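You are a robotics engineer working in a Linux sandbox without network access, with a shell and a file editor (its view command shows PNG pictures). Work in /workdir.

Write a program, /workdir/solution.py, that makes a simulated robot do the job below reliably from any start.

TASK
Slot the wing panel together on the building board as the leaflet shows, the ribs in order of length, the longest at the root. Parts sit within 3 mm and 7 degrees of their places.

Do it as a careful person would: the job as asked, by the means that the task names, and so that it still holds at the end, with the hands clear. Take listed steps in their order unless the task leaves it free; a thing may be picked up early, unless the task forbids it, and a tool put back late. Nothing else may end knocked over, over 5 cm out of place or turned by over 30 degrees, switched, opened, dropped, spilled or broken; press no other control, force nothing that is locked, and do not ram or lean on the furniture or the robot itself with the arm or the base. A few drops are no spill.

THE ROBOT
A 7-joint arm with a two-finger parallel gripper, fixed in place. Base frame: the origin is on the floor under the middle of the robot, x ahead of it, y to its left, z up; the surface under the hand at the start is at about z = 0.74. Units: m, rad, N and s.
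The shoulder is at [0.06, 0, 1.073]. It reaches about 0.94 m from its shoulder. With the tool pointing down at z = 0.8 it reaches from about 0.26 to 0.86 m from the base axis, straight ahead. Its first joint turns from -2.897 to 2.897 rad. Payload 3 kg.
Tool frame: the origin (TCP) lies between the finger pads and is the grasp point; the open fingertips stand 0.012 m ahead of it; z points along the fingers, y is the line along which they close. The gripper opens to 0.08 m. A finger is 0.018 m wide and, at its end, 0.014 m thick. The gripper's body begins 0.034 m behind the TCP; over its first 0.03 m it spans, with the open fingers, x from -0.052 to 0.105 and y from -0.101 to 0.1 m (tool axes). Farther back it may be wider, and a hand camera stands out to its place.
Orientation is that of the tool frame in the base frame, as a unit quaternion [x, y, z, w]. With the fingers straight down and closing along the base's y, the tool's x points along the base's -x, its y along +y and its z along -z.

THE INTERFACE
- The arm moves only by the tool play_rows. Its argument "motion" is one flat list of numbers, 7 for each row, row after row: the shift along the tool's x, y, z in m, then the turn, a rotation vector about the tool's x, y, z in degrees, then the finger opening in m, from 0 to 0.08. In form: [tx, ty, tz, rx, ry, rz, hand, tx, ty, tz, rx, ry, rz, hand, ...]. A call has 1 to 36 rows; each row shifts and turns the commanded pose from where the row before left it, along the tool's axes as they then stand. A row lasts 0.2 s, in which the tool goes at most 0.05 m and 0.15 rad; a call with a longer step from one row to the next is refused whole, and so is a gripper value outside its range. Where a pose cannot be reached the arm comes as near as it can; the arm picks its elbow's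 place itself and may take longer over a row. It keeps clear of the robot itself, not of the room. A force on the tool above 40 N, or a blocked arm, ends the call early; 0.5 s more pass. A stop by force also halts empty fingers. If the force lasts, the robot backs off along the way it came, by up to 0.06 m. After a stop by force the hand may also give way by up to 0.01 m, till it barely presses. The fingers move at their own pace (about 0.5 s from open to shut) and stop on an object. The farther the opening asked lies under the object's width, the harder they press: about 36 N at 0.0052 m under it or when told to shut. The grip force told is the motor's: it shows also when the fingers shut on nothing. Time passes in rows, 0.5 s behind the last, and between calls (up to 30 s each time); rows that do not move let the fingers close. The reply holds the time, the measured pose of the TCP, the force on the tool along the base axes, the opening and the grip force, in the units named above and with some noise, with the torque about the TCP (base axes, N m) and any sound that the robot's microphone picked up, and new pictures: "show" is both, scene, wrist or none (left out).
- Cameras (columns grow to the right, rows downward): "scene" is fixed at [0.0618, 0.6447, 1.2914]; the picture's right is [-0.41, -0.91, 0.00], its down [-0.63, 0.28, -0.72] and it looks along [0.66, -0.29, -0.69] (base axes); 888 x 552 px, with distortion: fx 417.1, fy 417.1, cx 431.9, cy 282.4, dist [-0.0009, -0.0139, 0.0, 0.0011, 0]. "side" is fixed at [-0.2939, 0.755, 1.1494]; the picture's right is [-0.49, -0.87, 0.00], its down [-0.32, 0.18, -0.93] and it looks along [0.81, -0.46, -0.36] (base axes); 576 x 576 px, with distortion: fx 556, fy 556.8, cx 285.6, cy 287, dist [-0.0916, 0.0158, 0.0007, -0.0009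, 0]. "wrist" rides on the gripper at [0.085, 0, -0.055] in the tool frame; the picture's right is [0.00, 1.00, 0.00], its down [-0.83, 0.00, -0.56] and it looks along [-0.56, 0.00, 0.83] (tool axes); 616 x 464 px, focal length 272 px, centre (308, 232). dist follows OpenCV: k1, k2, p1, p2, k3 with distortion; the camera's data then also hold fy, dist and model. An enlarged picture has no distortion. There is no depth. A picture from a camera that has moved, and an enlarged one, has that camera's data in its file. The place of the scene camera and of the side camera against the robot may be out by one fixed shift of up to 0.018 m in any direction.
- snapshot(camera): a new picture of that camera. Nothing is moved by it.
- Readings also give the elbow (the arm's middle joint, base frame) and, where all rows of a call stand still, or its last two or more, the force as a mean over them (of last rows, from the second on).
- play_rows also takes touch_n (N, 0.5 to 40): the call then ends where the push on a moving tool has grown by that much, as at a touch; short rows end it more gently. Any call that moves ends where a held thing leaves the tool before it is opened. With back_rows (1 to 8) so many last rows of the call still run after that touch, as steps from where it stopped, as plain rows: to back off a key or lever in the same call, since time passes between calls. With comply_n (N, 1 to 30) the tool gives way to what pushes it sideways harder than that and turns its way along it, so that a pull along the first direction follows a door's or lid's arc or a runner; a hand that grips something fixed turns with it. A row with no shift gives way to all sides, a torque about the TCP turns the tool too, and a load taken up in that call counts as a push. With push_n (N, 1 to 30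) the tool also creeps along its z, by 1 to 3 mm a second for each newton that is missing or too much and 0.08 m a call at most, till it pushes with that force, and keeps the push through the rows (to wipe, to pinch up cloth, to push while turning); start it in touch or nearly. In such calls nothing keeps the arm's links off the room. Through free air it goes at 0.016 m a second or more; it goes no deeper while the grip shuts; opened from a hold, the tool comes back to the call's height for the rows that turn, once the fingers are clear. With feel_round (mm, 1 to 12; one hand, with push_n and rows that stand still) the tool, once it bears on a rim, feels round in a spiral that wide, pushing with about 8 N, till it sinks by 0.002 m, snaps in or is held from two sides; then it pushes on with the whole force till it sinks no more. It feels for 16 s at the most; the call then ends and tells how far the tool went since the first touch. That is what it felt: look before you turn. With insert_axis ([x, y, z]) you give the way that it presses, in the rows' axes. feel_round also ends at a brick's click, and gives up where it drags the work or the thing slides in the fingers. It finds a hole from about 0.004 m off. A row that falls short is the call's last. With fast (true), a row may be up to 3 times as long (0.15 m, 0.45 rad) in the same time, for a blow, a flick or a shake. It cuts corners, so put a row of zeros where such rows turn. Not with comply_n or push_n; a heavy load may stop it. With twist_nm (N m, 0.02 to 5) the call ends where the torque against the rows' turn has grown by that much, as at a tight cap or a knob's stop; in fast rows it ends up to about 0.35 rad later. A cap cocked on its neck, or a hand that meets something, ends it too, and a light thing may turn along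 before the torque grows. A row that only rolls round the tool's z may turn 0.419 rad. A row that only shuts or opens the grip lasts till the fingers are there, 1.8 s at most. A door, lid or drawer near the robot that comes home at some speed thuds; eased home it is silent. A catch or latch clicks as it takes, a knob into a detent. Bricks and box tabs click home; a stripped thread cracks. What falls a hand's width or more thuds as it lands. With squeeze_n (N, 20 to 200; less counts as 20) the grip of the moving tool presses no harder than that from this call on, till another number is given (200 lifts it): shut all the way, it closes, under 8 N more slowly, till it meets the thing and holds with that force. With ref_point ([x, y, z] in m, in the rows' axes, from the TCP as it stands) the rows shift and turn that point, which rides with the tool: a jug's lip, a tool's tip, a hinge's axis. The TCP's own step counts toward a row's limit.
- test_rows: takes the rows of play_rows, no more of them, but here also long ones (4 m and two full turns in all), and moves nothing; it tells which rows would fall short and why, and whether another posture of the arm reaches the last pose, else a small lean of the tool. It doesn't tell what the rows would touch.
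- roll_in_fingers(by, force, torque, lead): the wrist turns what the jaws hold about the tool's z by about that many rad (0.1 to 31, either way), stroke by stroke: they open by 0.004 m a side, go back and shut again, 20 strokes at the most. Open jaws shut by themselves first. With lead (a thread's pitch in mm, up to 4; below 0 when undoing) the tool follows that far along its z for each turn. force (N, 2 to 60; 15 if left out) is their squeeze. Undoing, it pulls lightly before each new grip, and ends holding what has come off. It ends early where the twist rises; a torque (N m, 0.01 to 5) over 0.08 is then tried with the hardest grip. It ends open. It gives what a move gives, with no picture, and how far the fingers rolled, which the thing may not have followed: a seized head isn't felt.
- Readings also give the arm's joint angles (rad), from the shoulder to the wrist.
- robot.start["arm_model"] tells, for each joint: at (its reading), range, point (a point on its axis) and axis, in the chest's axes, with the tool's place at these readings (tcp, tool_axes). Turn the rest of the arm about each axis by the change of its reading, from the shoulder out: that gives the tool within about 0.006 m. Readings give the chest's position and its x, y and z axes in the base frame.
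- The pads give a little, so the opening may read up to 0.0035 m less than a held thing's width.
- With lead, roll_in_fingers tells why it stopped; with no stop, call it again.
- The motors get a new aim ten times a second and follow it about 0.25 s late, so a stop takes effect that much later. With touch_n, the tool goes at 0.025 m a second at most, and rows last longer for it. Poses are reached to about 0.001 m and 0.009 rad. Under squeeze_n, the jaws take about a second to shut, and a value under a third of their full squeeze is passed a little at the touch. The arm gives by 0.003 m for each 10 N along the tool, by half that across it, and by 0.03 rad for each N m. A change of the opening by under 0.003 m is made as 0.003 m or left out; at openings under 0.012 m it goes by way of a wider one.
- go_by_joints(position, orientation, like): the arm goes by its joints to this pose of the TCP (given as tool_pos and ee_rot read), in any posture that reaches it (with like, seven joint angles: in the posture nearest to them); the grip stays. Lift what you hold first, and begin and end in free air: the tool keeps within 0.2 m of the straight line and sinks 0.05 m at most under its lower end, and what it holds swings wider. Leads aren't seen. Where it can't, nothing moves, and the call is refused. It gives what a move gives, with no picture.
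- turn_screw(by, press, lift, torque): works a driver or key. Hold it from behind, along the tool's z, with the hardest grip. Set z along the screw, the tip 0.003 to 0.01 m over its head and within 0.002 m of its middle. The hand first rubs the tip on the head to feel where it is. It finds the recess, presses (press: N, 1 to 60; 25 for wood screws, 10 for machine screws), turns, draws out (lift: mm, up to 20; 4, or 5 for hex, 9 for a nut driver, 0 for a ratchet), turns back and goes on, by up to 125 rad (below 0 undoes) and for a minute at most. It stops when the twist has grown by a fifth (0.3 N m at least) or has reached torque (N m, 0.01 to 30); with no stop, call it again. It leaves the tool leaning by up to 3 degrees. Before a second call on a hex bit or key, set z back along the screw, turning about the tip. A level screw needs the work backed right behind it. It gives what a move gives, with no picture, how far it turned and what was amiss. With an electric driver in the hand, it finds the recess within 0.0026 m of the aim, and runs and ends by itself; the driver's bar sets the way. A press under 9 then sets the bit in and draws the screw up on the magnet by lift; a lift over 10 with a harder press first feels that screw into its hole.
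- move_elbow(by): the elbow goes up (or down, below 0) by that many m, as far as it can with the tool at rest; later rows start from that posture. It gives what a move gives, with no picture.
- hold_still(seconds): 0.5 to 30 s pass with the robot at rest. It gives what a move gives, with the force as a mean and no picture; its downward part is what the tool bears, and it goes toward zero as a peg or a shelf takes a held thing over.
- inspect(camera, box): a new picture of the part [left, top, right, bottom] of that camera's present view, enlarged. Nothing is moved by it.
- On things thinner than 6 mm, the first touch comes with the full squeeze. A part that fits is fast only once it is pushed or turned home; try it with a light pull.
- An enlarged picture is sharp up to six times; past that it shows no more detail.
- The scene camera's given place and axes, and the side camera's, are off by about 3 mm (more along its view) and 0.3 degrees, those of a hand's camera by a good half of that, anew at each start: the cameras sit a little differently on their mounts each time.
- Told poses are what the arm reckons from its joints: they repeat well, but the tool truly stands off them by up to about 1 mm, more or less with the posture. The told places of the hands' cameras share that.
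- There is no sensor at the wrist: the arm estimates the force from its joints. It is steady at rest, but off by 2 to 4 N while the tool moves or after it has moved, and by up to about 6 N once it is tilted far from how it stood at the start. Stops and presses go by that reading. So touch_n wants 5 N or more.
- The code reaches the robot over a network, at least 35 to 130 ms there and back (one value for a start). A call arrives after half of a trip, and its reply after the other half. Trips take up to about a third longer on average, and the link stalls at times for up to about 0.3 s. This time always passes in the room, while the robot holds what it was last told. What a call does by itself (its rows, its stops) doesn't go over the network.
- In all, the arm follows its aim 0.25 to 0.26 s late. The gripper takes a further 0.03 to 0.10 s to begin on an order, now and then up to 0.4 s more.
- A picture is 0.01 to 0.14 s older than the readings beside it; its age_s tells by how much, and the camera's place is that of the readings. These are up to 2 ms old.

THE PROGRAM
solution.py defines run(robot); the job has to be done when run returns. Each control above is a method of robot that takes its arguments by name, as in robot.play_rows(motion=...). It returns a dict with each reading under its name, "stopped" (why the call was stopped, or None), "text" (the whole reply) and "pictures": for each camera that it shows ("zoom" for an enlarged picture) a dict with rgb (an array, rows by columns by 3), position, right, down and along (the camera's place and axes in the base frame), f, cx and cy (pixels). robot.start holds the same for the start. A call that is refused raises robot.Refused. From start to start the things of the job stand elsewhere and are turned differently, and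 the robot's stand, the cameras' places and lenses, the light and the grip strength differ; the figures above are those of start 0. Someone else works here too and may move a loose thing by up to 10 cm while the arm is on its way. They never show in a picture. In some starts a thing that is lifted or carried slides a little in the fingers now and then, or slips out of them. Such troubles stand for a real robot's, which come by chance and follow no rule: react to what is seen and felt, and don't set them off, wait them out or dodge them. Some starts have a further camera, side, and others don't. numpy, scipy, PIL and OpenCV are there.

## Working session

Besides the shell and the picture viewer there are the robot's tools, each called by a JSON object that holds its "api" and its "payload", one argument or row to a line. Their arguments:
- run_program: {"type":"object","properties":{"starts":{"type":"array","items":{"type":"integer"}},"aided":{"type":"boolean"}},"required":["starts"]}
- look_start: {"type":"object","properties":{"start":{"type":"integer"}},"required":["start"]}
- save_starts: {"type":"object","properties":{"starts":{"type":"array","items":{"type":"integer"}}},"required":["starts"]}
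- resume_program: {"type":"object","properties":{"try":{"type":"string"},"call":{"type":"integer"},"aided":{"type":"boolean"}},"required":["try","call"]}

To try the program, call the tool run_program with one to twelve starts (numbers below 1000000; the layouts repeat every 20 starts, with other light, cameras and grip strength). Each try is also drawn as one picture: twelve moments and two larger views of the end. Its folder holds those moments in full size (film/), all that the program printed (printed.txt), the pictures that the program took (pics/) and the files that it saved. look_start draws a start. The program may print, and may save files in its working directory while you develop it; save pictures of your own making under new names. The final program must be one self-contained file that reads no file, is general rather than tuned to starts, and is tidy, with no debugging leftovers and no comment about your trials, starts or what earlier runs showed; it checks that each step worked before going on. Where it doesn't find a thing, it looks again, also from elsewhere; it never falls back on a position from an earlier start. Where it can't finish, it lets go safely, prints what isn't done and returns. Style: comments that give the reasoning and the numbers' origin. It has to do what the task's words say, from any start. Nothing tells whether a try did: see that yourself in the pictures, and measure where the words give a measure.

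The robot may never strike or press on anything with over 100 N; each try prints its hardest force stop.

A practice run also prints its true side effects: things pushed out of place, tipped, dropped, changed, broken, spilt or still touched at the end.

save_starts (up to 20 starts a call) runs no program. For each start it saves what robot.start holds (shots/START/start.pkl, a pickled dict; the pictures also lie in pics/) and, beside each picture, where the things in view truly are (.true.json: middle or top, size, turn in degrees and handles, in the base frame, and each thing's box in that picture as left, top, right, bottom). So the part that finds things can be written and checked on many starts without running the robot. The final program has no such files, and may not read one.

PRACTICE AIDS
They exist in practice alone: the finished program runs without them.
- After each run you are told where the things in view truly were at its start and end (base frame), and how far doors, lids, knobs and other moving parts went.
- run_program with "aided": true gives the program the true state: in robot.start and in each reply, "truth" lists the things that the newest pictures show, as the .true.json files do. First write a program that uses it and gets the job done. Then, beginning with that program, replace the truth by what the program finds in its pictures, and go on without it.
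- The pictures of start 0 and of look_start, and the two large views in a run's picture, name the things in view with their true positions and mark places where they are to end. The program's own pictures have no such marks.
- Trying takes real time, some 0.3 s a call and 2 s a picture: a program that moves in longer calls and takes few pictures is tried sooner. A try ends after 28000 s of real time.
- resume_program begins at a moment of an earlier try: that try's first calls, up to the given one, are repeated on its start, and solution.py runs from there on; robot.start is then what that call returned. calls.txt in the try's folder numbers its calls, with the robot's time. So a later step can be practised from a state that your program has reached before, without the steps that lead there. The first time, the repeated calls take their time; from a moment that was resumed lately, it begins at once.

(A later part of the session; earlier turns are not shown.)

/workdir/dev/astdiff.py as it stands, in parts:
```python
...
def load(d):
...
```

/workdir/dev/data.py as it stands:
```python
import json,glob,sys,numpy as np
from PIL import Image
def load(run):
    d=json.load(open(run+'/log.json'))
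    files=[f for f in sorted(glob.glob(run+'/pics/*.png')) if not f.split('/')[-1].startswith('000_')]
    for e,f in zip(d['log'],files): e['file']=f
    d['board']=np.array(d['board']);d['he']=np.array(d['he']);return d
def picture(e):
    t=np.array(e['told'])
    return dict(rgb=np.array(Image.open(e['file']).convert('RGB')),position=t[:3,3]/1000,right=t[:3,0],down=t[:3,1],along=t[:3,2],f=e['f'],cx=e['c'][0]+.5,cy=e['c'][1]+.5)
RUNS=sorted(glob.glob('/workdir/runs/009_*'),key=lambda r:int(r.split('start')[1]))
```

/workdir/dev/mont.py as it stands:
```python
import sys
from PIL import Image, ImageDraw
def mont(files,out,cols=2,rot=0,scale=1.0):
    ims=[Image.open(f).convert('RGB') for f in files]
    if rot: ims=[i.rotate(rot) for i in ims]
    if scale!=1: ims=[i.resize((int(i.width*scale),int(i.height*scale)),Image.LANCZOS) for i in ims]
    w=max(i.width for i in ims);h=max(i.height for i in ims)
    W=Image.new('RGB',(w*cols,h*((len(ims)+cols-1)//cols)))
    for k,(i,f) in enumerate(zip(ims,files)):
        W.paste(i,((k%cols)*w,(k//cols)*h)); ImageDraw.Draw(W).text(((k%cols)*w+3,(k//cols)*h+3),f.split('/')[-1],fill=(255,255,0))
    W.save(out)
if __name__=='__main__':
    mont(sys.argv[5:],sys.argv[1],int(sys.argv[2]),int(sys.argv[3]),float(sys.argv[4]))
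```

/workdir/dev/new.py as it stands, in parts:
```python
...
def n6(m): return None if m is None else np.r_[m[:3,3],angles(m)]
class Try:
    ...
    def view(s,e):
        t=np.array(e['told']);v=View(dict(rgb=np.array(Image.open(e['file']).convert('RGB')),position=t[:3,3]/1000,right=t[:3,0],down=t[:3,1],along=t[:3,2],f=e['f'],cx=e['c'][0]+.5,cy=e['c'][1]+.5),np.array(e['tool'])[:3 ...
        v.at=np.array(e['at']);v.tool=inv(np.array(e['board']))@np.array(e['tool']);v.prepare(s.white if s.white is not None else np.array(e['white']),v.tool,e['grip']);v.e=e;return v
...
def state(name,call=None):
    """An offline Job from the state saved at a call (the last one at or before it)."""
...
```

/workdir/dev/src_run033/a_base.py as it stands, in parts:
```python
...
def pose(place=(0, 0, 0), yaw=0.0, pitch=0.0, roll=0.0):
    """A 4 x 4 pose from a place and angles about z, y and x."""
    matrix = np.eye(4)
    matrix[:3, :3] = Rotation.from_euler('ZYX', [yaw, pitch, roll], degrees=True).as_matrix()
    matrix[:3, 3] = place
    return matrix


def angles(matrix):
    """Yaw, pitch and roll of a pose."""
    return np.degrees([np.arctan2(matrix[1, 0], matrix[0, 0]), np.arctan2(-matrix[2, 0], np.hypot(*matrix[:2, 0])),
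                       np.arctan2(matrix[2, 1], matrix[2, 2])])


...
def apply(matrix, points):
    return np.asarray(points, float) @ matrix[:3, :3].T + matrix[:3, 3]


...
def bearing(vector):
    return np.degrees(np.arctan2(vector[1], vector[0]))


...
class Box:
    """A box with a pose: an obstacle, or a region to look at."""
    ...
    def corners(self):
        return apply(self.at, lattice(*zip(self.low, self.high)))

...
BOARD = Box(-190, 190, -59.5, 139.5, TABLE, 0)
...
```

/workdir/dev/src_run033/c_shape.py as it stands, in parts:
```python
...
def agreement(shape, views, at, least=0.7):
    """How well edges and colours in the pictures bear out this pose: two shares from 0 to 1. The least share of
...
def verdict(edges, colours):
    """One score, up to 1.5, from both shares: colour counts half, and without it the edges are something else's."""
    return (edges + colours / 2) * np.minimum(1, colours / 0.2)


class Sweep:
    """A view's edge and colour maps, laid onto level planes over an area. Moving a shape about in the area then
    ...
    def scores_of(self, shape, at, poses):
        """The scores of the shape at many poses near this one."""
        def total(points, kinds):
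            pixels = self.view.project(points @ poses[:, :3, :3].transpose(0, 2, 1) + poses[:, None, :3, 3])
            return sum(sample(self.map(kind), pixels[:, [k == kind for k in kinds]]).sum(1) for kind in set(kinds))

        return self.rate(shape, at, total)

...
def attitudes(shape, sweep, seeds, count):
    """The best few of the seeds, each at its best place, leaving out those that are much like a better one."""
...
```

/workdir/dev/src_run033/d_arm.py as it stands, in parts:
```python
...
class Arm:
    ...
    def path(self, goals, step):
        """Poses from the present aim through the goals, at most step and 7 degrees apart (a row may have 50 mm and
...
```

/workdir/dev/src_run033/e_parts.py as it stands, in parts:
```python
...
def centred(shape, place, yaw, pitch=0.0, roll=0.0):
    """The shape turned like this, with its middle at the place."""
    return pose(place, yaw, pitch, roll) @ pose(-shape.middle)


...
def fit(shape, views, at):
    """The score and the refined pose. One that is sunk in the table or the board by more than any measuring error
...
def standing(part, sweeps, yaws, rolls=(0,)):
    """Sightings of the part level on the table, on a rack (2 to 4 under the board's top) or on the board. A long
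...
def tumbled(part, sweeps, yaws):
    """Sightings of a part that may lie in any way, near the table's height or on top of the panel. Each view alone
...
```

{"api": "run_program", "payload": {
  "starts": [112,101,103,105,108,110]
}}

```text
start 112: the program ran to its end; ended at 1396 s after 665 calls; force stops 0; side effects: none; picture: runs/034_start112/film.png
truly, at the start (base frame, m): main spar middle [0.523, 0.457, 0.757], turned 0.0 degrees; low spar middle [0.526, 0.419, 0.755], turned -2.0 degrees; trailing edge middle [0.523, 0.314, 0.752], turned 0.0 degrees; leading edge middle [0.526, 0.346, 0.753], turned -1.0 degrees; carbon spar middle [0.523, 0.39, 0.751], turned 0.0 degrees; wing rib middle [0.437, -0.23, 0.759], turned 0.0 degrees; wing rib middle [0.609, -0.21, 0.759], turned 0.0 degrees; wing rib middle [0.43, -0.15, 0.759], turned 0.0 degrees; wing rib middle [0.602, -0.25, 0.759], turned 0.0 degrees; wing rib middle [0.423, -0.27, 0.759], turned 0.0 degrees; wing rib middle [0.42, -0.19, 0.759], turned 0.0 degrees; wing rib middle [0.591, -0.17, 0.759], turned 0.0 degrees; wing servo middle [0.594, 0.099, 0.755], turned -100.0 degrees; wing servo middle [0.611, 0.006, 0.755], turned -93.0 degrees; wing leaflet middle [0.818, 0.083, 0.873], turned -91.0 degrees
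truly, at the end (base frame, m): main spar middle [0.423, 0.085, 0.759], turned 90.0 degrees; low spar middle [0.459, 0.085, 0.757], turned 90.0 degrees; trailing edge middle [0.522, 0.086, 0.754], turned 82.0 degrees; leading edge middle [0.526, 0.346, 0.753], turned -1.0 degrees; carbon spar middle [0.523, 0.39, 0.751], turned 0.0 degrees; wing rib middle [0.457, 0.235, 0.763], turned 0.0 degrees; wing rib middle [0.454, 0.185, 0.763], turned 0.0 degrees; wing rib middle [0.45, 0.136, 0.763], turned 0.0 degrees; wing rib middle [0.447, 0.085, 0.763], turned 0.0 degrees; wing rib middle [0.443, 0.035, 0.763], turned 0.0 degrees; wing rib middle [0.44, -0.015, 0.763], turned 0.0 degrees; wing rib middle [0.437, -0.065, 0.763], turned 0.0 degrees; wing servo middle [0.442, 0.161, 0.766], turned -90.0 degrees; wing servo middle [0.315, 0.187, 0.746], turned 120.0 degrees; white propeller middle [0.308, 0.585, 0.747], turned -90.0 degrees; orange propeller middle [0.354, 0.585, 0.747], turned -90.0 degrees
the servo 2 does not go into its place
Stopped: the servo 2 does not go into its place. Not in place: servo 2, leading edge, carbon spar

start 101: the program ran to its end; ended at 1415 s after 601 calls; force stops 0; side effects: none; picture: runs/034_start101/film.png
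truly, at the start (base frame, m): main spar middle [0.294, 0.658, 0.757], turned 45.0 degrees; low spar middle [0.32, 0.624, 0.755], turned 45.0 degrees; trailing edge middle [0.395, 0.556, 0.752], turned 45.0 degrees; leading edge middle [0.343, 0.553, 0.753], turned 43.0 degrees; carbon spar middle [0.342, 0.61, 0.751], turned 45.0 degrees; wing rib middle [0.719, 0.111, 0.759], turned 45.0 degrees; wing rib middle [0.826, 0.247, 0.759], turned 45.0 degrees; wing rib middle [0.647, 0.139, 0.759], turned 43.0 degrees; wing rib middle [0.85, 0.213, 0.759], turned 45.0 degrees; wing rib middle [0.738, 0.073, 0.759], turned 45.0 degrees; wing rib middle [0.679, 0.127, 0.759], turned 45.0 degrees; wing rib middle [0.786, 0.263, 0.759], turned 45.0 degrees; wing servo middle [0.647, 0.442, 0.755], turned 88.0 degrees; wing servo middle [0.524, 0.56, 0.755], turned -30.0 degrees; orange propeller middle [0.084, 0.629, 0.747], turned -45.0 degrees; orange propeller middle [0.117, 0.661, 0.747], turned -45.0 degrees
truly, at the end (base frame, m): main spar middle [0.487, 0.324, 0.759], turned 135.0 degrees; low spar middle [0.513, 0.349, 0.757], turned 135.0 degrees; trailing edge middle [0.556, 0.394, 0.754], turned 127.0 degrees; leading edge middle [0.461, 0.297, 0.759], turned 135.0 degrees; carbon spar middle [0.487, 0.324, 0.774], turned 135.0 degrees; wing rib middle [0.405, 0.454, 0.763], turned 45.0 degrees; wing rib middle [0.438, 0.416, 0.763], turned 45.0 degrees; wing rib middle [0.471, 0.378, 0.763], turned 46.0 degrees; wing rib middle [0.504, 0.341, 0.763], turned 45.0 degrees; wing rib middle [0.537, 0.303, 0.763], turned 45.0 degrees; wing rib middle [0.569, 0.265, 0.763], turned 45.0 degrees; wing rib middle [0.603, 0.227, 0.763], turned 45.0 degrees;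 wing servo middle [0.446, 0.389, 0.766], turned -45.0 degrees; wing servo middle [0.553, 0.283, 0.766], turned -45.0 degrees; wing leaflet middle [0.764, 0.601, 0.873], turned -43.0 degrees; battery deck middle [0.243, 0.709, 0.748], turned -45.0 degrees

start 103: the program ran to its end; ended at 1260 s after 571 calls; force stops 0; side effects: none; picture: runs/034_start103/film.png
truly, at the start (base frame, m): main spar middle [0.154, 0.682, 0.749], turned 48.0 degrees; low spar middle [0.211, 0.67, 0.755], turned 45.0 degrees; trailing edge middle [0.289, 0.592, 0.752], turned 45.0 degrees; leading edge middle [0.261, 0.62, 0.753], turned 45.0 degrees; carbon spar middle [0.235, 0.646, 0.751], turned 45.0 degrees; wing rib middle [0.613, 0.147, 0.759], turned 45.0 degrees; wing rib middle [0.72, 0.282, 0.759], turned 45.0 degrees; wing rib middle [0.555, 0.184, 0.759], turned 52.0 degrees; wing rib middle [0.744, 0.249, 0.759], turned 45.0 degrees; wing rib middle [0.632, 0.108, 0.759], turned 45.0 degrees; wing rib middle [0.573, 0.162, 0.759], turned 45.0 degrees; wing rib middle [0.68, 0.298, 0.759], turned 45.0 degrees; wing servo middle [0.495, 0.548, 0.755], turned -40.0 degrees; wing servo middle [0.333, 0.278, 0.755], turned 136.0 degrees; battery deck middle [0.136, 0.745, 0.748], turned -45.0 degrees
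truly, at the end (base frame, m): main spar middle [0.38, 0.36, 0.759], turned 135.0 degrees; low spar middle [0.406, 0.385, 0.757], turned 135.0 degrees; trailing edge middle [0.45, 0.429, 0.754], turned 127.0 degrees; leading edge middle [0.355, 0.333, 0.759], turned 135.0 degrees; carbon spar middle [0.381, 0.36, 0.774], turned 135.0 degrees; wing rib middle [0.299, 0.49, 0.763], turned 45.0 degrees; wing rib middle [0.332, 0.452, 0.763], turned 45.0 degrees; wing rib middle [0.364, 0.414, 0.763], turned 45.0 degrees; wing rib middle [0.397, 0.376, 0.763], turned 45.0 degrees; wing rib middle [0.43, 0.339, 0.763], turned 45.0 degrees; wing rib middle [0.463, 0.301, 0.763], turned 45.0 degrees; wing rib middle [0.496, 0.263, 0.763], turned 45.0 degrees; wing servo middle [0.447, 0.32, 0.766], turned -45.0 degrees; wing servo middle [0.34, 0.425, 0.766], turned -44.0 degrees; wing leaflet middle [0.693, 0.59, 0.873], turned -47.0 degrees

start 105: the program ran to its end; ended at 1284 s after 443 calls; force stops 0; side effects: none; picture: runs/034_start105/film.png
truly, at the start (base frame, m): main spar middle [0.197, 0.671, 0.749], turned 45.0 degrees; low spar middle [0.236, 0.655, 0.755], turned 44.0 degrees; trailing edge middle [0.355, 0.572, 0.748], turned 38.0 degrees; leading edge middle [0.296, 0.585, 0.753], turned 45.0 degrees; carbon spar middle [0.271, 0.61, 0.751], turned 45.0 degrees; wing rib middle [0.649, 0.111, 0.759], turned 45.0 degrees; wing rib middle [0.756, 0.247, 0.759], turned 45.0 degrees; wing rib middle [0.587, 0.143, 0.759], turned 47.0 degrees; wing rib middle [0.779, 0.213, 0.759], turned 45.0 degrees; wing rib middle [0.667, 0.073, 0.759], turned 45.0 degrees; wing rib middle [0.608, 0.127, 0.759], turned 45.0 degrees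; wing rib middle [0.715, 0.263, 0.759], turned 45.0 degrees; wing servo middle [0.556, 0.413, 0.755], turned 44.0 degrees; wing servo middle [0.399, 0.197, 0.755], turned -124.0 degrees; white propeller middle [-0.019, 0.596, 0.747], turned -45.0 degrees; orange propeller middle [0.013, 0.629, 0.747], turned -45.0 degrees
truly, at the end (base frame, m): main spar middle [0.416, 0.324, 0.759], turned 135.0 degrees; low spar middle [0.441, 0.35, 0.757], turned 135.0 degrees; trailing edge middle [0.486, 0.394, 0.754], turned 127.0 degrees; leading edge middle [0.296, 0.585, 0.753], turned 45.0 degrees; carbon spar middle [0.271, 0.61, 0.751], turned 45.0 degrees; wing rib middle [0.334, 0.455, 0.763], turned 45.0 degrees; wing rib middle [0.367, 0.417, 0.763], turned 45.0 degrees; wing rib middle [0.472, 0.286, 0.769], turned 55.0 degrees; wing rib middle [0.779, 0.213, 0.759], turned 45.0 degrees; wing rib middle [0.667, 0.073, 0.759], turned 45.0 degrees; wing rib middle [0.608, 0.127, 0.759], turned 45.0 degrees; wing rib middle [0.715, 0.263, 0.759], turned 45.0 degrees; wing servo middle [0.568, 0.413, 0.755], turned 14.0 degrees; wing servo middle [0.399, 0.197, 0.755], turned -124.0 degrees; blue paint tin middle [0.989, 0.352, 0.767], turned 171.0 degrees; wing leaflet middle [0.709, 0.548, 0.873], turned -49.0 degrees
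the rib 3 was not found
Stopped: the rib 3 was not found. Not in place: rib 3, rib 4, rib 5, rib 6, rib 7, servo 1, servo 2, leading edge, carbon spar

start 108: the program ran to its end; ended at 1106 s after 503 calls; force stops 0; side effects: none; picture: runs/034_start108/film.png
truly, at the start (base frame, m): main spar middle [0.259, 0.693, 0.757], turned 45.0 degrees; low spar middle [0.282, 0.67, 0.755], turned 45.0 degrees; trailing edge middle [0.389, 0.616, 0.752], turned 43.0 degrees; leading edge middle [0.332, 0.62, 0.753], turned 45.0 degrees; carbon spar middle [0.306, 0.646, 0.751], turned 45.0 degrees; wing rib middle [0.684, 0.147, 0.759], turned 45.0 degrees; wing rib middle [0.791, 0.282, 0.759], turned 45.0 degrees; wing rib middle [0.622, 0.198, 0.759], turned 45.0 degrees; wing rib middle [0.814, 0.249, 0.759], turned 45.0 degrees; wing rib middle [0.702, 0.108, 0.759], turned 45.0 degrees; wing rib middle [0.643, 0.162, 0.759], turned 45.0 degrees; wing rib middle [0.75, 0.298, 0.759], turned 45.0 degrees; wing servo middle [0.69, 0.338, 0.755], turned -108.0 degrees; wing servo middle [0.667, 0.42, 0.755], turned 91.0 degrees; white propeller middle [0.016, 0.631, 0.747], turned -45.0 degrees; orange propeller middle [0.049, 0.664, 0.747], turned -45.0 degrees
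truly, at the end (base frame, m): main spar middle [0.451, 0.359, 0.759], turned 135.0 degrees; low spar middle [0.477, 0.385, 0.757], turned 135.0 degrees; trailing edge middle [0.521, 0.429, 0.754], turned 127.0 degrees; leading edge middle [0.424, 0.333, 0.759], turned 135.0 degrees; carbon spar middle [0.45, 0.36, 0.774], turned 135.0 degrees; wing rib middle [0.369, 0.489, 0.763], turned 45.0 degrees; wing rib middle [0.402, 0.452, 0.763], turned 45.0 degrees; wing rib middle [0.435, 0.414, 0.763], turned 45.0 degrees; wing rib middle [0.467, 0.376, 0.763], turned 45.0 degrees; wing rib middle [0.501, 0.338, 0.763], turned 45.0 degrees; wing rib middle [0.533, 0.301, 0.763], turned 45.0 degrees; wing rib middle [0.566, 0.263, 0.763], turned 45.0 degrees; wing servo middle [0.516, 0.319, 0.766], turned -45.0 degrees; wing servo middle [0.41, 0.425, 0.766], turned -45.0 degrees; wing leaflet middle [0.747, 0.592, 0.873], turned -39.0 degrees; battery deck middle [0.207, 0.745, 0.748], turned -45.0 degrees

start 110: the program ran to its end; ended at 1598 s after 654 calls; force stops 0; side effects: none; picture: runs/034_start110/film.png
truly, at the start (base frame, m): main spar middle [0.266, 0.662, 0.749], turned 45.0 degrees; low spar middle [0.298, 0.633, 0.755], turned 46.0 degrees; trailing edge middle [0.36, 0.521, 0.752], turned 45.0 degrees; leading edge middle [0.332, 0.549, 0.753], turned 45.0 degrees; carbon spar middle [0.308, 0.568, 0.751], turned 45.0 degrees; wing rib middle [0.684, 0.076, 0.759], turned 45.0 degrees; wing rib middle [0.791, 0.211, 0.759], turned 45.0 degrees; wing rib middle [0.623, 0.111, 0.759], turned 49.0 degrees; wing rib middle [0.814, 0.178, 0.759], turned 45.0 degrees; wing rib middle [0.702, 0.038, 0.759], turned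 45.0 degrees; wing rib middle [0.643, 0.092, 0.759], turned 45.0 degrees; wing rib middle [0.75, 0.227, 0.759], turned 45.0 degrees; wing servo middle [0.468, 0.494, 0.755], turned -40.0 degrees; wing servo middle [0.631, 0.435, 0.755], turned -109.0 degrees
truly, at the end (base frame, m): main spar middle [0.451, 0.288, 0.759], turned 135.0 degrees; low spar middle [0.477, 0.314, 0.757], turned 135.0 degrees; trailing edge middle [0.521, 0.358, 0.754], turned 127.0 degrees; leading edge middle [0.424, 0.262, 0.759], turned 135.0 degrees; carbon spar middle [0.451, 0.288, 0.774], turned 135.0 degrees; wing rib middle [0.369, 0.419, 0.763], turned 45.0 degrees; wing rib middle [0.402, 0.38, 0.763], turned 45.0 degrees; wing rib middle [0.435, 0.343, 0.763], turned 45.0 degrees; wing rib middle [0.467, 0.305, 0.763], turned 45.0 degrees; wing rib middle [0.5, 0.267, 0.763], turned 45.0 degrees; wing rib middle [0.533, 0.229, 0.763], turned 44.0 degrees; wing rib middle [0.566, 0.191, 0.763], turned 45.0 degrees; wing servo middle [0.411, 0.354, 0.766], turned -46.0 degrees; wing servo middle [0.517, 0.248, 0.766], turned -45.0 degrees; wing leaflet middle [0.723, 0.56, 0.873], turned -48.0 degrees
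```

```bash
cd /workdir; grep -c DROP runs/034*/log.txt; grep -n "servo 2\|DROP" runs/034_start112/log.txt | sed -n 1,8p | cut -c1-200; n=$(grep -n "DROP" runs/034_start112/log.txt | tail -1 | cut -d: -f1); tail -n +$n runs/034_start112/log.txt | cut -c1-190 | head -60
```

```text
runs/034_start101/log.txt:5
runs/034_start103/log.txt:7
runs/034_start105/log.txt:3
runs/034_start108/log.txt:5
runs/034_start110/log.txt:5
runs/034_start112/log.txt:2
16:      servo 2 [ 80.  188.9 -10.   87.   -0.3  -0.8] ['87'] 
38: 246.4 c108 DROP at [-24.6  39.9  72.8]
108: 743.3 c355 close servo 2 True 113 [ 79.3 188.8  -9.6  87.   -0.3   0.5] 113 was [ 80.  188.9 -10.   87.   -0.3  -0.8] t0.9
111: 756.1 c362 DROP at [75.6 52.5 71.3]
112: 769.6 c368 WIDE servo 2 [75.6 52.4] 55 0 t9.0
113: 813.1 c378 close servo 2 True 103 [ 81.7 160.6   3.5  80.   15.8  99.2] 103 80 was [ 81.3 160.5   3.3  80.4  15.  100.2] t0.6
114: 813.1 c378 WIDE servo 2 [75.6 52.4] 110 103 t16.3
117: 813.1 c378 STAND park servo 2 False
 756.1 c362 DROP at [75.6 52.5 71.3]
 769.6 c368 WIDE servo 2 [75.6 52.4] 55 0 t9.0
 813.1 c378 close servo 2 True 103 [ 81.7 160.6   3.5  80.   15.8  99.2] 103 80 was [ 81.3 160.5   3.3  80.4  15.  100.2] t0.6
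 813.1 c378 WIDE servo 2 [75.6 52.4] 110 103 t16.3
 813.1 c378   plan None t0.1
 813.1 c378   plan None t0.4
 813.1 c378 STAND park servo 2 False
 813.1 c378   plan None t0.3
 813.1 c378   plan None t0.3
 813.1 c378   plan None t0.3
 813.1 c378 STAND prop_up servo 2 False
 813.1 c378   plan [  4.    7.   14.8   0.    0.  -90. ] 29.6 [ -84.8 -120.    -3.5   90.    -0.    90. ] t0.2
 824.3 c383   pick [ 81.4 159.7   4.7  79.8  14.3  99.1] w30.0 [-1.4  0.2  0.3]
 833.0 c388    stop play_rows stopped in row 4: touch [ -71.2 -116.3    6.2] [-0.2  2.   0.9] w30.0
 838.1 c391 STAND park servo 2 True
 838.1 c392    TEXT out of reach, approached as far as the arm can: row 4 (row 4: the arm would meet the robot's body; short by 0.019 m and 0.122 rad)
 841.0 c395    TEXT out of reach, approached as far as the arm can: row 3 (row 3: the arm would meet the robot's body; short by 0.011 m and 0.122 rad)
 843.2 c397 close servo 2 True 108 [ -83.  -119.2   -3.9   89.2    0.5   88.5] 108 was [ -86.  -120.1   -1.2   89.7   -0.    89.8] t0.6
 843.2 c397   plan None t0.1
 843.2 c397   plan None t0.5
 843.2 c397 STAND park servo 2 False
 843.2 c397   plan [ 0.  10.3 14.8 90.  70.   0. ] 42 [-160.   -70.6   -7.3  180.     0.    25. ] t0.2
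 854.9 c402   pick [ -83.2 -119.1   -4.    89.3    0.2   89.2] w41.1 [-0.   0.4  0.2]
 856.0 c404    TEXT out of reach, approached as far as the arm can: row 10 (row 10: joint 1, 6 at its end (1 is at the shoulder); short by 0.005 m and 0.087 rad)
 858.6 c405    TEXT out of reach, approached as far as the arm can: row 6 (row 6: joint 1, 6 at its end (1 is at the shoulder); short by 0.005 m and 0.017 rad)
 863.8 c408 STAND prop_up servo 2 True
 863.8 c409    TEXT out of reach, approached as far as the arm can: row 2 (row 2: joint 6, 7 at its end (1 is at the shoulder); short by 0.02 m and 0.0 rad)
 865.7 c412    TEXT out of reach, approached as far as the arm can: row 15 (row 15: joint 1, 6 at its end (1 is at the shoulder); short by 0.005 m and 0.122 rad)
 870.3 c415    TEXT out of reach, approached as far as the arm can: row 5 (row 5: joint 1, 6 at its end (1 is at the shoulder); short by 0.004 m and 0.07 rad)
 883.7 c418    TEXT out of reach, approached as far as the arm can: row 14 (row 14: joint 6, 7 at its end (1 is at the shoulder); short by 0.003 m and 0.07 rad)
 888.1 c420 close servo 2 True 108 [-114.7 -114.8   -4.   118.2    0.3   89.9] 108 was [-114.4 -115.2   -3.6  118.2    0.1   90.4] t0.6
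 888.1 c420 close servo 2 True 108 [-114.7 -114.8   -4.   118.2    0.3   89.9] 108 was [-114.4 -115.2   -3.6  118.2    0.1   90.4] t11.5
 888.1 c420   plan None t0.1
 888.1 c420   plan None t0.4
 888.1 c420 STAND park servo 2 False
 888.1 c420   plan None t0.3
 888.1 c420   plan None t0.3
 888.1 c420   plan [ 0. 11. 11. 90. 90.  0.] 42 [-160.   -74.6   -5.4  180.     0.    45. ] t0.3
 888.1 c421    TEXT out of reach, approached as far as the arm can: row 6 (row 6: joint 1, 6 at its end (1 is at the shoulder); short by 0.007 m and 0.052 rad)
 892.0 c421   PICKFAIL [-114.7 -114.8   -4.   118.2    0.3   89.9] w48.0 [ 3.3  0.7 70.5]
 893.2 c423    TEXT out of reach, approached as far as the arm can: row 3 (row 3: joint 6, 7 at its end (1 is at the shoulder); short by 0.007 m and 0.017 rad)
 894.4 c423 STAND prop_up servo 2 True
 894.4 c424    TEXT out of reach, approached as far as the arm can: row 2 (row 2: joint 6, 7 at its end (1 is at the shoulder); short by 0.015 m and 0.087 rad)
 896.5 c427    TEXT out of reach, approached as far as the arm can: row 23 (row 23: joint 1, 6 at its end (1 is at the shoulder); short by 0.003 m and 0.052 rad)
 902.8 c429 close servo 2 True 105 [-114.8 -115.2   -4.4  118.4    0.1   89.7] 105 was [-114.7 -114.8   -4.   118.2    0.3   89.9] t0.6
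 902.8 c429   plan None t0.1
 902.8 c429   plan None t0.4
 902.8 c429 STAND park servo 2 False
 902.8 c429   plan None t0.3
 902.8 c429   plan None t0.3
 902.8 c429   plan [ 0. 11. 11. 90. 90.  0.] 42 [-160.   -74.6   -5.4  180.     0.    45. ] t0.3
 902.8 c430    TEXT out of reach, approached as far as the arm can: row 24 (row 24: joint 1, 6 at its end (1 is at the shoulder); short by 0.026 m and 0.017 rad)
 910.4 c430   PICKFAIL [-114.8 -115.2   -4.4  118.4    0.1   89.7] w48.0 [ 2.5 -0.4 65.7]
 911.7 c432    TEXT out of reach, approached as far as the arm can: row 3 (row 3: joint 6, 7 at its end (1 is at the shoulder); short by 0.006 m and 0.0 rad)
 912.9 c432 STAND prop_up servo 2 True
 912.9 c433    TEXT out of reach, approached as far as the arm can: row 2 (row 2: joint 6, 7 at its end (1 is at the shoulder); short by 0.016 m and 0.087 rad)
 915.0 c436    TEXT out of reach, approached as far as the arm can: row 20 (row 20: joint 1, 6 at its end (1 is at the shoulder); short by 0.003 m and 0.07 rad)
 920.6 c438 close servo 2 True 104 [-115.  -115.1   -4.6  118.5    0.9   90.5] 104 was [-114.8 -115.2   -4.4  118.4    0.1   89.7] t0.6
 920.6 c438   plan None t0.1
 920.6 c438   plan None t0.3
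```

```bash
cd /workdir && n=$(grep -n "DROP" runs/034_start105/log.txt | tail -1 | cut -d: -f1); tail -n +$n runs/034_start105/log.txt | cut -c1-190 | head -50
```

```text
 927.2 c383 DROP at [-12.5  13.8  70.8]
 941.4 c390 WIDE rib 3 [-12.5  23. ] 55 0 t11.7
1003.1 c400 close rib 3 False 0 None was [-49.8   0.4  11.4   0.7 -10.3  -5.4] t5.4
1003.1 c400 WIDE rib 3 [-12.5  23. ] 110 0 t39.1
1016.5 c404 WIDE rib 3 [ 0. 40.] 190.0 0 t40.5
1056.8 c410 WIDE rib 3 [  0. -95.] 200.0 0 t34.3
1098.2 c416 WIDE rib 3 [  0. 215.] 200.0 0 t32.6
1139.2 c422 WIDE rib 3 [-320.   95.] 205.0 0 t44.9
1236.6 c437 close rib 3 False 59 [ 396.  -108.3  -11.6   90.     0.1   61.8] 60 4 59 56 4 was [ 396.1 -132.2  -11.4   90.     0.1   61.7] t6.2
1236.6 c437 close rib 3 False 59 [ 396.  -108.3  -11.6   90.     0.1   61.8] 60 4 59 56 4 was [ 396.1 -132.2  -11.4   90.     0.1   61.7] t13.2
1236.6 c437 WIDE rib 3 [315. -10.] 120.0 59 t45.7
1253.2 c442 WIDE rib 3 [315. 195.] 100.0 0 t30.3
1253.2 c442 FAILED the rib 3 was not found
1284.4 c443 END cpu 483
```

```bash
cd /workdir && cat dev/show.py; sed -n 1,60p dev/offline.py; python3 - <<'E'
import json,numpy as np
L=json.load(open('/workdir/runs/034_start105/log.json'))
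for i,l in enumerate(L):
    if l['call']>380: print(i,l['call'],l['tag'])
E
ls runs/034_start105/pics | tail -50 | head -6
```

```text
import sys,re,glob
r=glob.glob('/workdir/runs/'+sys.argv[1].replace('_','_start'))[0];lo,hi=(int(a) for a in (sys.argv[2:4] or (47,9999)))
for l in open(r+'/log.txt'):
    g=re.match(r'\s*[\d.]+ c(\d+) (.*)',l)
    if g and lo<=int(g[1])<=hi and 'panel' not in l:
        l=re.sub(' +',' ',g[2]).replace('[ ','[').replace(' ]',']').replace('play_rows stopped in ','').replace('trailing edge','TE').replace('-0. ','0 ').replace('. ',' ').replace('.]',']')
        l=re.sub(r' t[\d.]+$','',l)
        if len(sys.argv)<5: l=re.sub(r' was \[.*','',l)
        print(g[1],l[:170])
import sys,pickle,os;sys.path[:0]=['/workdir/dev','/workdir']
from data import *
np.set_printoptions(precision=2,suppress=True,linewidth=200)
src=''.join(open(f).read() for f in sorted(glob.glob('/workdir/src/[a-c]*.py')))
exec(compile(src,'src','exec'))
CAMERA=np.array([[0,-0.8269,-0.5623,85],[1,0,0,0],[0,-0.5623,0.8269,-55],[0,0,0,1.]])
class Run:
    def __init__(s,r):
        s.name=r.split('start')[1];s.d=load(r);s.log=s.d['log'];s.m=Mount(CAMERA);c=r+'/cal.pkl'
        if os.path.exists(c): s.board,s.m.__dict__=pickle.load(open(c,'rb'))
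        else:
            s.board,g=s.m.calibrate([View(picture(e),np.array(e['tool'])[:3,3]) for e in s.log[:8]],shifted(s.d['board'],(0,0,-2)));pickle.dump((s.board,s.m.__dict__),open(c,'wb'))
    def entries(s,tag): return [e for e in s.log if e['tag']==tag]
    def view(s,e):
        v=View(picture(e),np.array(e['tool'])[:3,3]);v.at=inv(s.board)@s.m.camera(v);v.tool=inv(s.board)@np.array(e['tool']);v.e=e
        if 'prepare' in dir(v): v.prepare(s.m.white,v.tool,e['grip'])
        return v
    def views(s,tag): return [s.view(e) for e in s.entries(tag)]
    def truth(s,e,name,L=None):
        return [(apply(inv(s.board),1000*np.array(t['centre'])),t['yaw']-bearing(s.board[:3,0]),t['tilt']) for t in e['truth'] if t['name']==name and (L is None or abs(1000*max(t['size'])-L)<2.5)]
101 387 look_widely:rib 3
102 390 look_widely:rib 3
103 393 look_widely:rib 3
104 396 look_widely:rib 3
105 398 look_closely:rib 3
106 400 look_closely:rib 3
107 402 look_widely:rib 3
108 404 look_widely:rib 3
109 407 look_widely:rib 3
110 410 look_widely:rib 3
111 413 look_widely:rib 3
112 416 look_widely:rib 3
113 419 look_widely:rib 3
114 422 look_widely:rib 3
115 425 look_widely:rib 3
116 428 look_widely:rib 3
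117 431 look_closely:rib 3
118 433 look_closely:rib 3
119 435 look_closely:rib 3
120 437 look_closely:rib 3
121 439 look_widely:rib 3
122 442 look_widely:rib 3
421_zoom.json
421_zoom.png
423_zoom.json
423_zoom.png
425_wrist.json
425_wrist.png
```

```bash
cd /workdir && cat dev/data.py | head -30; python3 - <<'E'
import sys;sys.path[:0]=['/workdir/dev','/workdir']
from data import *
import cv2
d=load('/workdir/runs/034_start105');L=d['log']
ims=[picture(L[i])['rgb'] for i in (103,104,107,108)]
ims=[cv2.resize(im,(640,int(640*im.shape[0]/im.shape[1]))) for im in ims]
h=max(i.shape[0] for i in ims)
ims=[np.pad(i,((0,h-i.shape[0]),(0,0),(0,0))) for i in ims]
cv2.imwrite('/tmp/m.png',np.vstack([np.hstack(ims[:2]),np.hstack(ims[2:])])[...,::-1])
E
```

```text
import json,glob,sys,numpy as np
from PIL import Image
def load(run):
    d=json.load(open(run+'/log.json'))
    files=[f for f in sorted(glob.glob(run+'/pics/*.png')) if not f.split('/')[-1].startswith('000_')]
    for e,f in zip(d['log'],files): e['file']=f
    d['board']=np.array(d['board']);d['he']=np.array(d['he']);return d
def picture(e):
    t=np.array(e['told'])
    return dict(rgb=np.array(Image.open(e['file']).convert('RGB')),position=t[:3,3]/1000,right=t[:3,0],down=t[:3,1],along=t[:3,2],f=e['f'],cx=e['c'][0]+.5,cy=e['c'][1]+.5)
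RUNS=sorted(glob.glob('/workdir/runs/009_*'),key=lambda r:int(r.split('start')[1]))Traceback (most recent call last):
  File "<stdin>", line 4, in <module>
  File "/workdir/dev/data.py", line 6, in load
    for e,f in zip(d['log'],files): e['file']=f
                   ~^^^^^^^
TypeError: list indices must be integers or slices, not str
```

View /tmp/m.png

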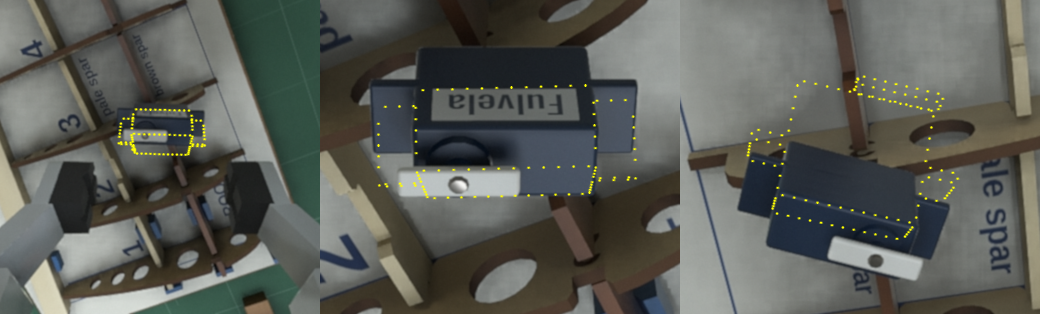

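```bash
cd /workdir && cat dev/new.py; cat > /tmp/m.py <<'E'
import sys,json,glob,cv2,numpy as np
r=glob.glob('/workdir/runs/'+sys.argv[1].replace('_','_start'))[0]
files=[f for f in sorted(glob.glob(r+'/pics/*.png')) if not f.split('/')[-1].startswith('000_')]
ims=[cv2.imread(files[int(i)]) for i in sys.argv[2:]]
ims=[cv2.resize(im,(600,int(600*im.shape[0]/im.shape[1]))) for im in ims]
h=max(i.shape[0] for i in ims)
ims=[np.pad(i,((0,h-i.shape[0]),(0,0),(0,0))) for i in ims]
cv2.imwrite('/tmp/m.png',np.vstack([np.hstack(ims[k:k+2]) for k in range(0,len(ims),2)]))
E
python3 /tmp/m.py 034_105 103 104 107 108
```

```text
import sys,pickle,os,glob,json,time;sys.path[:0]=['/workdir/dev','/workdir']
import numpy as np
from PIL import Image
from mont import mont
np.set_printoptions(precision=1,suppress=True,linewidth=220)
exec(compile(''.join(open(f).read() for f in sorted(glob.glob('/workdir/src/*.py'))),'src','exec'))
def n6(m): return None if m is None else np.r_[m[:3,3],angles(m)]
class Try:
    def __init__(s,name):
        s.dir=glob.glob('/workdir/runs/%s'%name.replace('_','_start'))[0];s.log=json.load(open(s.dir+'/log.json'))
        F=[f for f in sorted(glob.glob(s.dir+'/pics/*.png'),key=lambda f:int(f.split('/')[-1].split('_')[0])) if not f.split('/')[-1].startswith('000_')]
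        for e,f in zip(s.log,F[-len(s.log):]): e['file']=f
        s.white=None
        if int(name[:3])<=16:
            s.white=np.ones(3)*200;s.white=white_level(s.views('',3,18))
    def sel(s,tag,lo=0,hi=1e9): return [e for e in s.log if e['tag'].startswith(tag) and lo<=e['call']<=hi]
    def view(s,e):
        t=np.array(e['told']);v=View(dict(rgb=np.array(Image.open(e['file']).convert('RGB')),position=t[:3,3]/1000,right=t[:3,0],down=t[:3,1],along=t[:3,2],f=e['f'],cx=e['c'][0]+.5,cy=e['c'][1]+.5),np.array(e['tool'])[:3,3])
        v.at=np.array(e['at']);v.tool=inv(np.array(e['board']))@np.array(e['tool']);v.prepare(s.white if s.white is not None else np.array(e['white']),v.tool,e['grip']);v.e=e;return v
    def views(s,*a): return [s.view(e) for e in s.sel(*a)]
def draw(v,sh,at,im=None,col=(255,255,0),k=1):
    im=cv2.resize(v.rgb,None,fx=k,fy=k) if im is None else im
    for p in (v.project(apply(at,sh.points[sh.shown_edges(v,at)]))+.5)*k-.5: cv2.circle(im,(int(p[0]*16),int(p[1]*16)),10,col,-1,cv2.LINE_AA,4)
    return im
def state(name,call=None):
    """An offline Job from the state saved at a call (the last one at or before it)."""
    S=pickle.load(open(glob.glob('/workdir/runs/'+name.replace('_','_start'))[0]+'/states.pkl','rb'))
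    st=pickle.loads(S[max(k for k in S if call is None or k<=call)])
    s=Job.__new__(Job);s.arm=Arm.__new__(Arm);vars(s.arm).update(st['arm']);m=s.arm.aim
    s.arm.reply=dict(tool_pos=m[:3,3]/1000,ee_rot=Rotation.from_matrix(m[:3,:3]).as_quat(),grip_width=.08)
    s.parts=kit();s.load=np.zeros((0,3));s.fixtures=list(GUIDES);s.leaflet=Box(-213,213,0,60,0,300,st['leaflet'])
    for q,x in zip(s.parts,st['parts']): q.at,q.dropped,q.placed=x
    return s,next(q for q in s.parts if q.name==st['part'])
```

View /tmp/m.png

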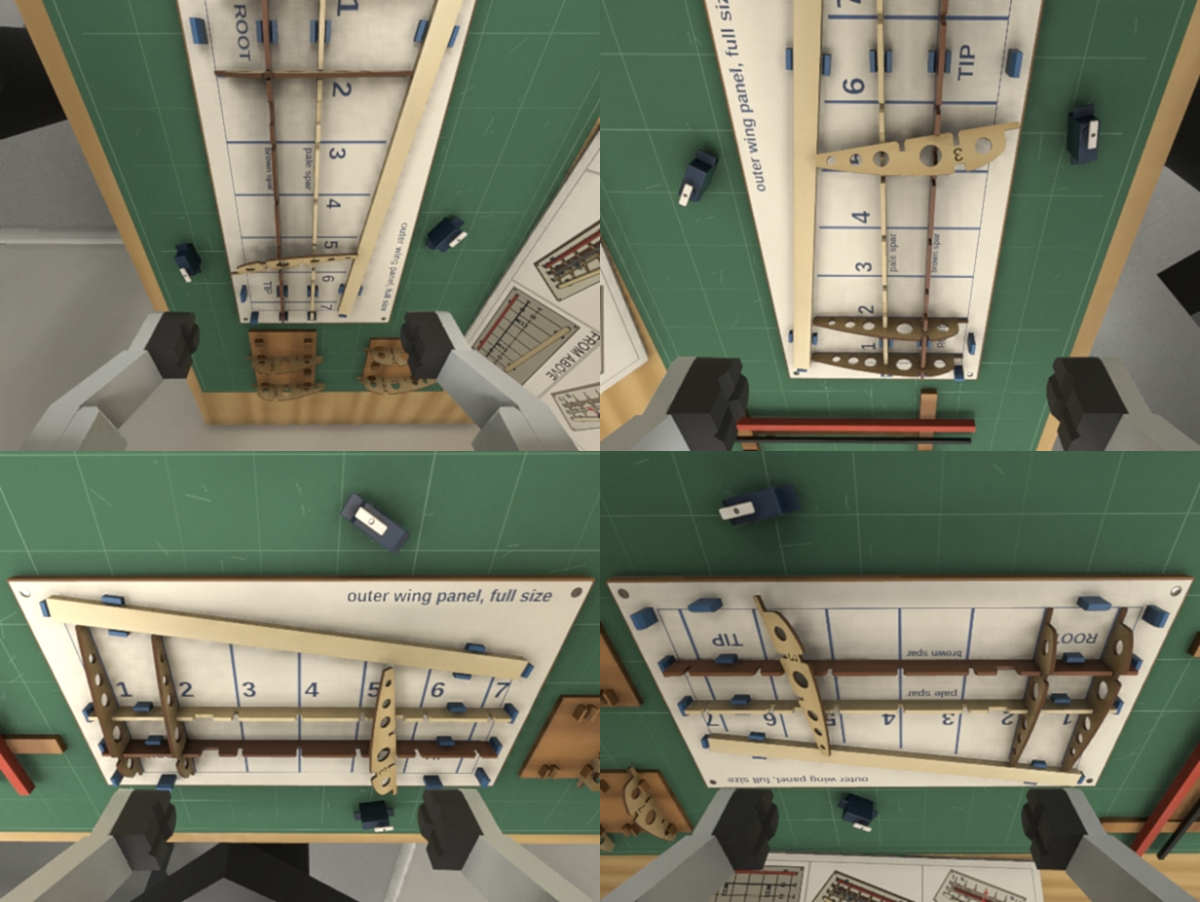

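```bash
cd /workdir && cat > /tmp/t.py <<'E'
import sys;sys.path[:0]=['/workdir/dev']
from new import *
T=Try('034_105');J,part=state('034_105');sh=part.shape
for name,idx,region,half in (('board',(107,108),BOARD,(190,99.5)),('wide',(103,104),Box(-110,110,-110,110,0,30,pose((-12.5,23,0),90)),(110,110))):
    V=[T.view(T.log[i]) for i in idx]
    # brute force near the truth
    best=[]
    for yaw in (100,280):
      for pitch in range(-20,21,4):
        for roll in range(-180,180,10):
            at=centred(sh,(66.5,12.7,19),yaw,pitch,roll)
            best.append((verdict(*agreement(sh,V,at)),at))
    best.sort(key=lambda x:-x[0])
    R=sorted([fit(sh,V,a) for s,a in best[:25]],key=lambda x:-x[0])
    s,at=R[0];print(name,s,n6(at),agreement(sh,V,at),apply(at,sh.middle))
    area=pose(region.corners().mean(0)*(1,1,0),bearing(region.at[:3,0]))
    S=[Sweep(v,area,half,sh.radius) for v in V]
    yaws=np.arange(0,360,1.5*sh.step);middle=area[:2,3]
    turns=[(p*sh.step,r) for p in (0,-6,6) for r in range(-120,121,30)]
    seeds=[centred(sh,(*middle,h),y,*t) for y in yaws for h in (-3,18) for t in turns]
    for sw in S:
        print(' truth score',sw.scores_of(sh,at,at[None]))
        for a in attitudes(sh,sw,seeds,16):
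            print('   %.2f'%sw.scores_of(sh,a,a[None])[0],np.round(apply(a,sh.middle)),np.round(angles(a)),end=';')
        print()
E
python3 /tmp/t.py
```

```text
board 0.8254111647266846 [ 83.2 -12.3  12.3 100.1   0.1 -59.6] (np.float64(0.6109489589590531), np.float32(0.4289244)) [66.9 12.5 19.1]
 truth score [0.8]
   0.00 [68. 12. 18.] [100.  -0. -60.];   0.00 [75. -6. -3.] [ 98.  10. -60.];   0.89 [-15.  -4.  -3.] [174. -10.  30.];   0.92 [-20.  -4.  -3.] [  7. -10. -30.];   0.88 [-15.  -4.  -3.] [-11.  10. -30.];   0.85 [-10.  16.  18.] [174. -10.  30.];   0.89 [-12.  16.  18.] [  7. -10. -30.];   0.87 [-10.  -3.  -3.] [-169.   10.   30.];   0.86 [-15.  16.  18.] [-11.  10. -30.];   0.86 [-22.  16.  18.] [-169.   10.   30.];   0.89 [74. -5. -3.] [ 98.  10. -90.];   0.78 [-32.  -5.  -3.] [166. -10.  30.];   0.82 [ 0. 16. 18.] [-167.   10.   30.];   0.83 [69. 13. 18.] [ 93.  -0. 120.];   0.81 [76. -5. -3.] [ 90.  10. 120.];   0.75 [64. 14. 18.] [100.  -0. -90.];
 truth score [0.9]
   0.90 [-18.   3.  -3.] [-174.  -10.  -30.];   0.83 [-21.   3.  -3.] [ -6. -10.  30.];   0.84 [-80.  -1.  18.] [ 0. -0. 30.];   0.82 [-9. -8. 18.] [ 5. 10. 30.];   0.87 [-108.   13.   -3.] [174.  10. -30.];   0.86 [-105.   12.   -3.] [ -8. -10.  30.];   0.86 [76. 26. -3.] [ 93.  -0. 120.];   0.88 [-32.  11.  -3.] [ 7. 10. 30.];   0.86 [-33.  -0.  18.] [-179.    0.  -30.];   0.82 [68. 13. 18.] [100.  -0. -60.];   0.81 [69. 13. 18.] [ 88.  10. 120.];   0.79 [80.  8. -3.] [ -81.   -0. -120.];   0.73 [-75.  -0.  18.] [178.  -0. -30.];   0.69 [-123.   13.   -3.] [-3. -0. 30.];   0.72 [76. 36. -3.] [ -89.  -10. -120.];   0.79 [-93.  -3.  18.] [169.  10. -30.];
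wide 0.9182373626530309 [ 83.4 -12.4  12.7 100.1   0.3 -60.5] (np.float64(0.5718752487003942), np.float32(0.6927242)) [67.  12.5 19.1]
 truth score [0.8]
   0.89 [-13.  -1.  -3.] [  0. -10.   0.];   0.91 [16. -1. -3.] [ 0. -0.  0.];   0.91 [ 7. -1. -3.] [-179.   -0.    0.];   0.82 [-20.   2.  18.] [-179.   10.    0.];   0.75 [44.  2. 18.] [-177.   10.    0.];   0.80 [84. 26. -3.] [ -91.  -10. -120.];   0.72 [88.  9. -3.] [ 88.  10. 120.];   0.77 [85. 20. -3.] [ -72.   10. -120.];   0.75 [70. 12. 18.] [ 98.  -0. 120.];   0.59 [-40.   2.  18.] [178.  10.   0.];   0.73 [85. 30. -3.] [105. -10. 120.];   0.77 [90.  5. -3.] [108. -10. 120.];   0.72 [67. 20. 18.] [ -91.  -10. -120.];   0.73 [90.  0. -3.] [ -69.   10. -120.];   0.72 [67. 23. 18.] [ -72.   10. -120.];   0.68 [74. -6. 18.] [ -86.  -10. -120.];
 truth score [1.1]
   1.14 [67. 12. 18.] [100.  -0. -60.];   1.05 [67. 12. 18.] [100.  -0. -90.];   0.92 [-95.  28.  18.] [ 90.  -0. -90.];   0.87 [-118.   28.   -3.] [ 93.   0. -90.];   0.74 [70. -6. 18.] [-77. -10.  60.];   0.75 [-100.   28.   18.] [ 98.  10. -60.];   0.78 [70. 12. 18.] [ 86. -10. 120.];   0.70 [70. 12. 18.] [ 100.    0. -120.];   0.77 [-114.   29.   -3.] [78. -0. 90.];   0.77 [-98.  28.  18.] [ 81. -10. -60.];   0.74 [72. -6. 18.] [-84.  10.  90.];   0.78 [-92.  29.  18.] [90. 10. 90.];   0.76 [-119.   29.   -3.] [ 81. -10. -60.];   0.80 [-113.   29.   -3.] [ 78.  -0. 120.];   0.72 [-119.   29.   -3.] [100.  10. -60.];   0.79 [70. 12. 18.] [ 86. -10.  90.];
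```

```bash
cd /workdir && cat > /tmp/t.py <<'E'
import sys;sys.path[:0]=['/workdir/dev']
from new import *
T=Try('034_105');J,part=state('034_105');sh=part.shape
for name,idx,region,half in (('board',(107,108),BOARD,(190,99.5)),('wide',(103,104),Box(-110,110,-110,110,0,30,pose((-12.5,23,0),90)),(110,110))):
    V=[T.view(T.log[i]) for i in idx]
    area=pose(region.corners().mean(0)*(1,1,0),bearing(region.at[:3,0]))
    S=[Sweep(v,area,half,sh.radius) for v in V]
    F=standing(part,S,np.arange(0,360,sh.step),(0,90,-90))+tumbled(part,S,np.arange(0,360,1.5*sh.step))
    print(name)
    for s,a,p in sorted(F,key=lambda x:-x[0])[:7]: print('  %.2f'%s,p.name,n6(a))
    at=pose((83.3,-12.3,12.5),100.1,0.2,-60)
    print('  ',[round(float(fit(p.shape,V,at)[0]),2) for p in part.family], J.best(part,F)[0])
E
python3 /tmp/t.py
```

```text
board
  1.01 rib 4 [ 83.1 -12.3  12.5 100.6   0.1 -60.1]
  0.70 rib 5 [ 83.6 -12.2  13.2 100.5  -0.7 -77.2]
  0.57 rib 5 [  57.    42.5   22.4  -97.5  -27.1 -118.4]
  0.56 rib 2 [-150.1    0.6   -0.6   91.     0.2    0.5]
   [0.65, 0.73, 0.81, 1.01, 0.99, 0.96, 0.66] 0
wide
  0.92 rib 3 [ 83.3 -12.4  12.5 100.1   0.3 -60. ]
  0.70 rib 5 [ 82.8 -12.6  10.4 100.    0.1 -78.9]
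  0.69 rib 4 [-50.9   0.3  11.1   0.5  -8.8  -5.6]
  0.69 rib 3 [ 57.9 -14.   27.1  90.7   5.6 119.4]
  0.67 rib 7 [ -5.1   1.1  24.1 177.7 -16.9   6.3]
  0.67 rib 1 [-38.1  -0.3   5.5  -0.7   1.9  -5.5]
  0.66 rib 4 [ 30.8  -1.    6.  179.6  -0.2   6.2]
   [0.58, 0.64, 0.92, 0.89, 0.86, 0.28, 0.34] 0.918843937535238
```

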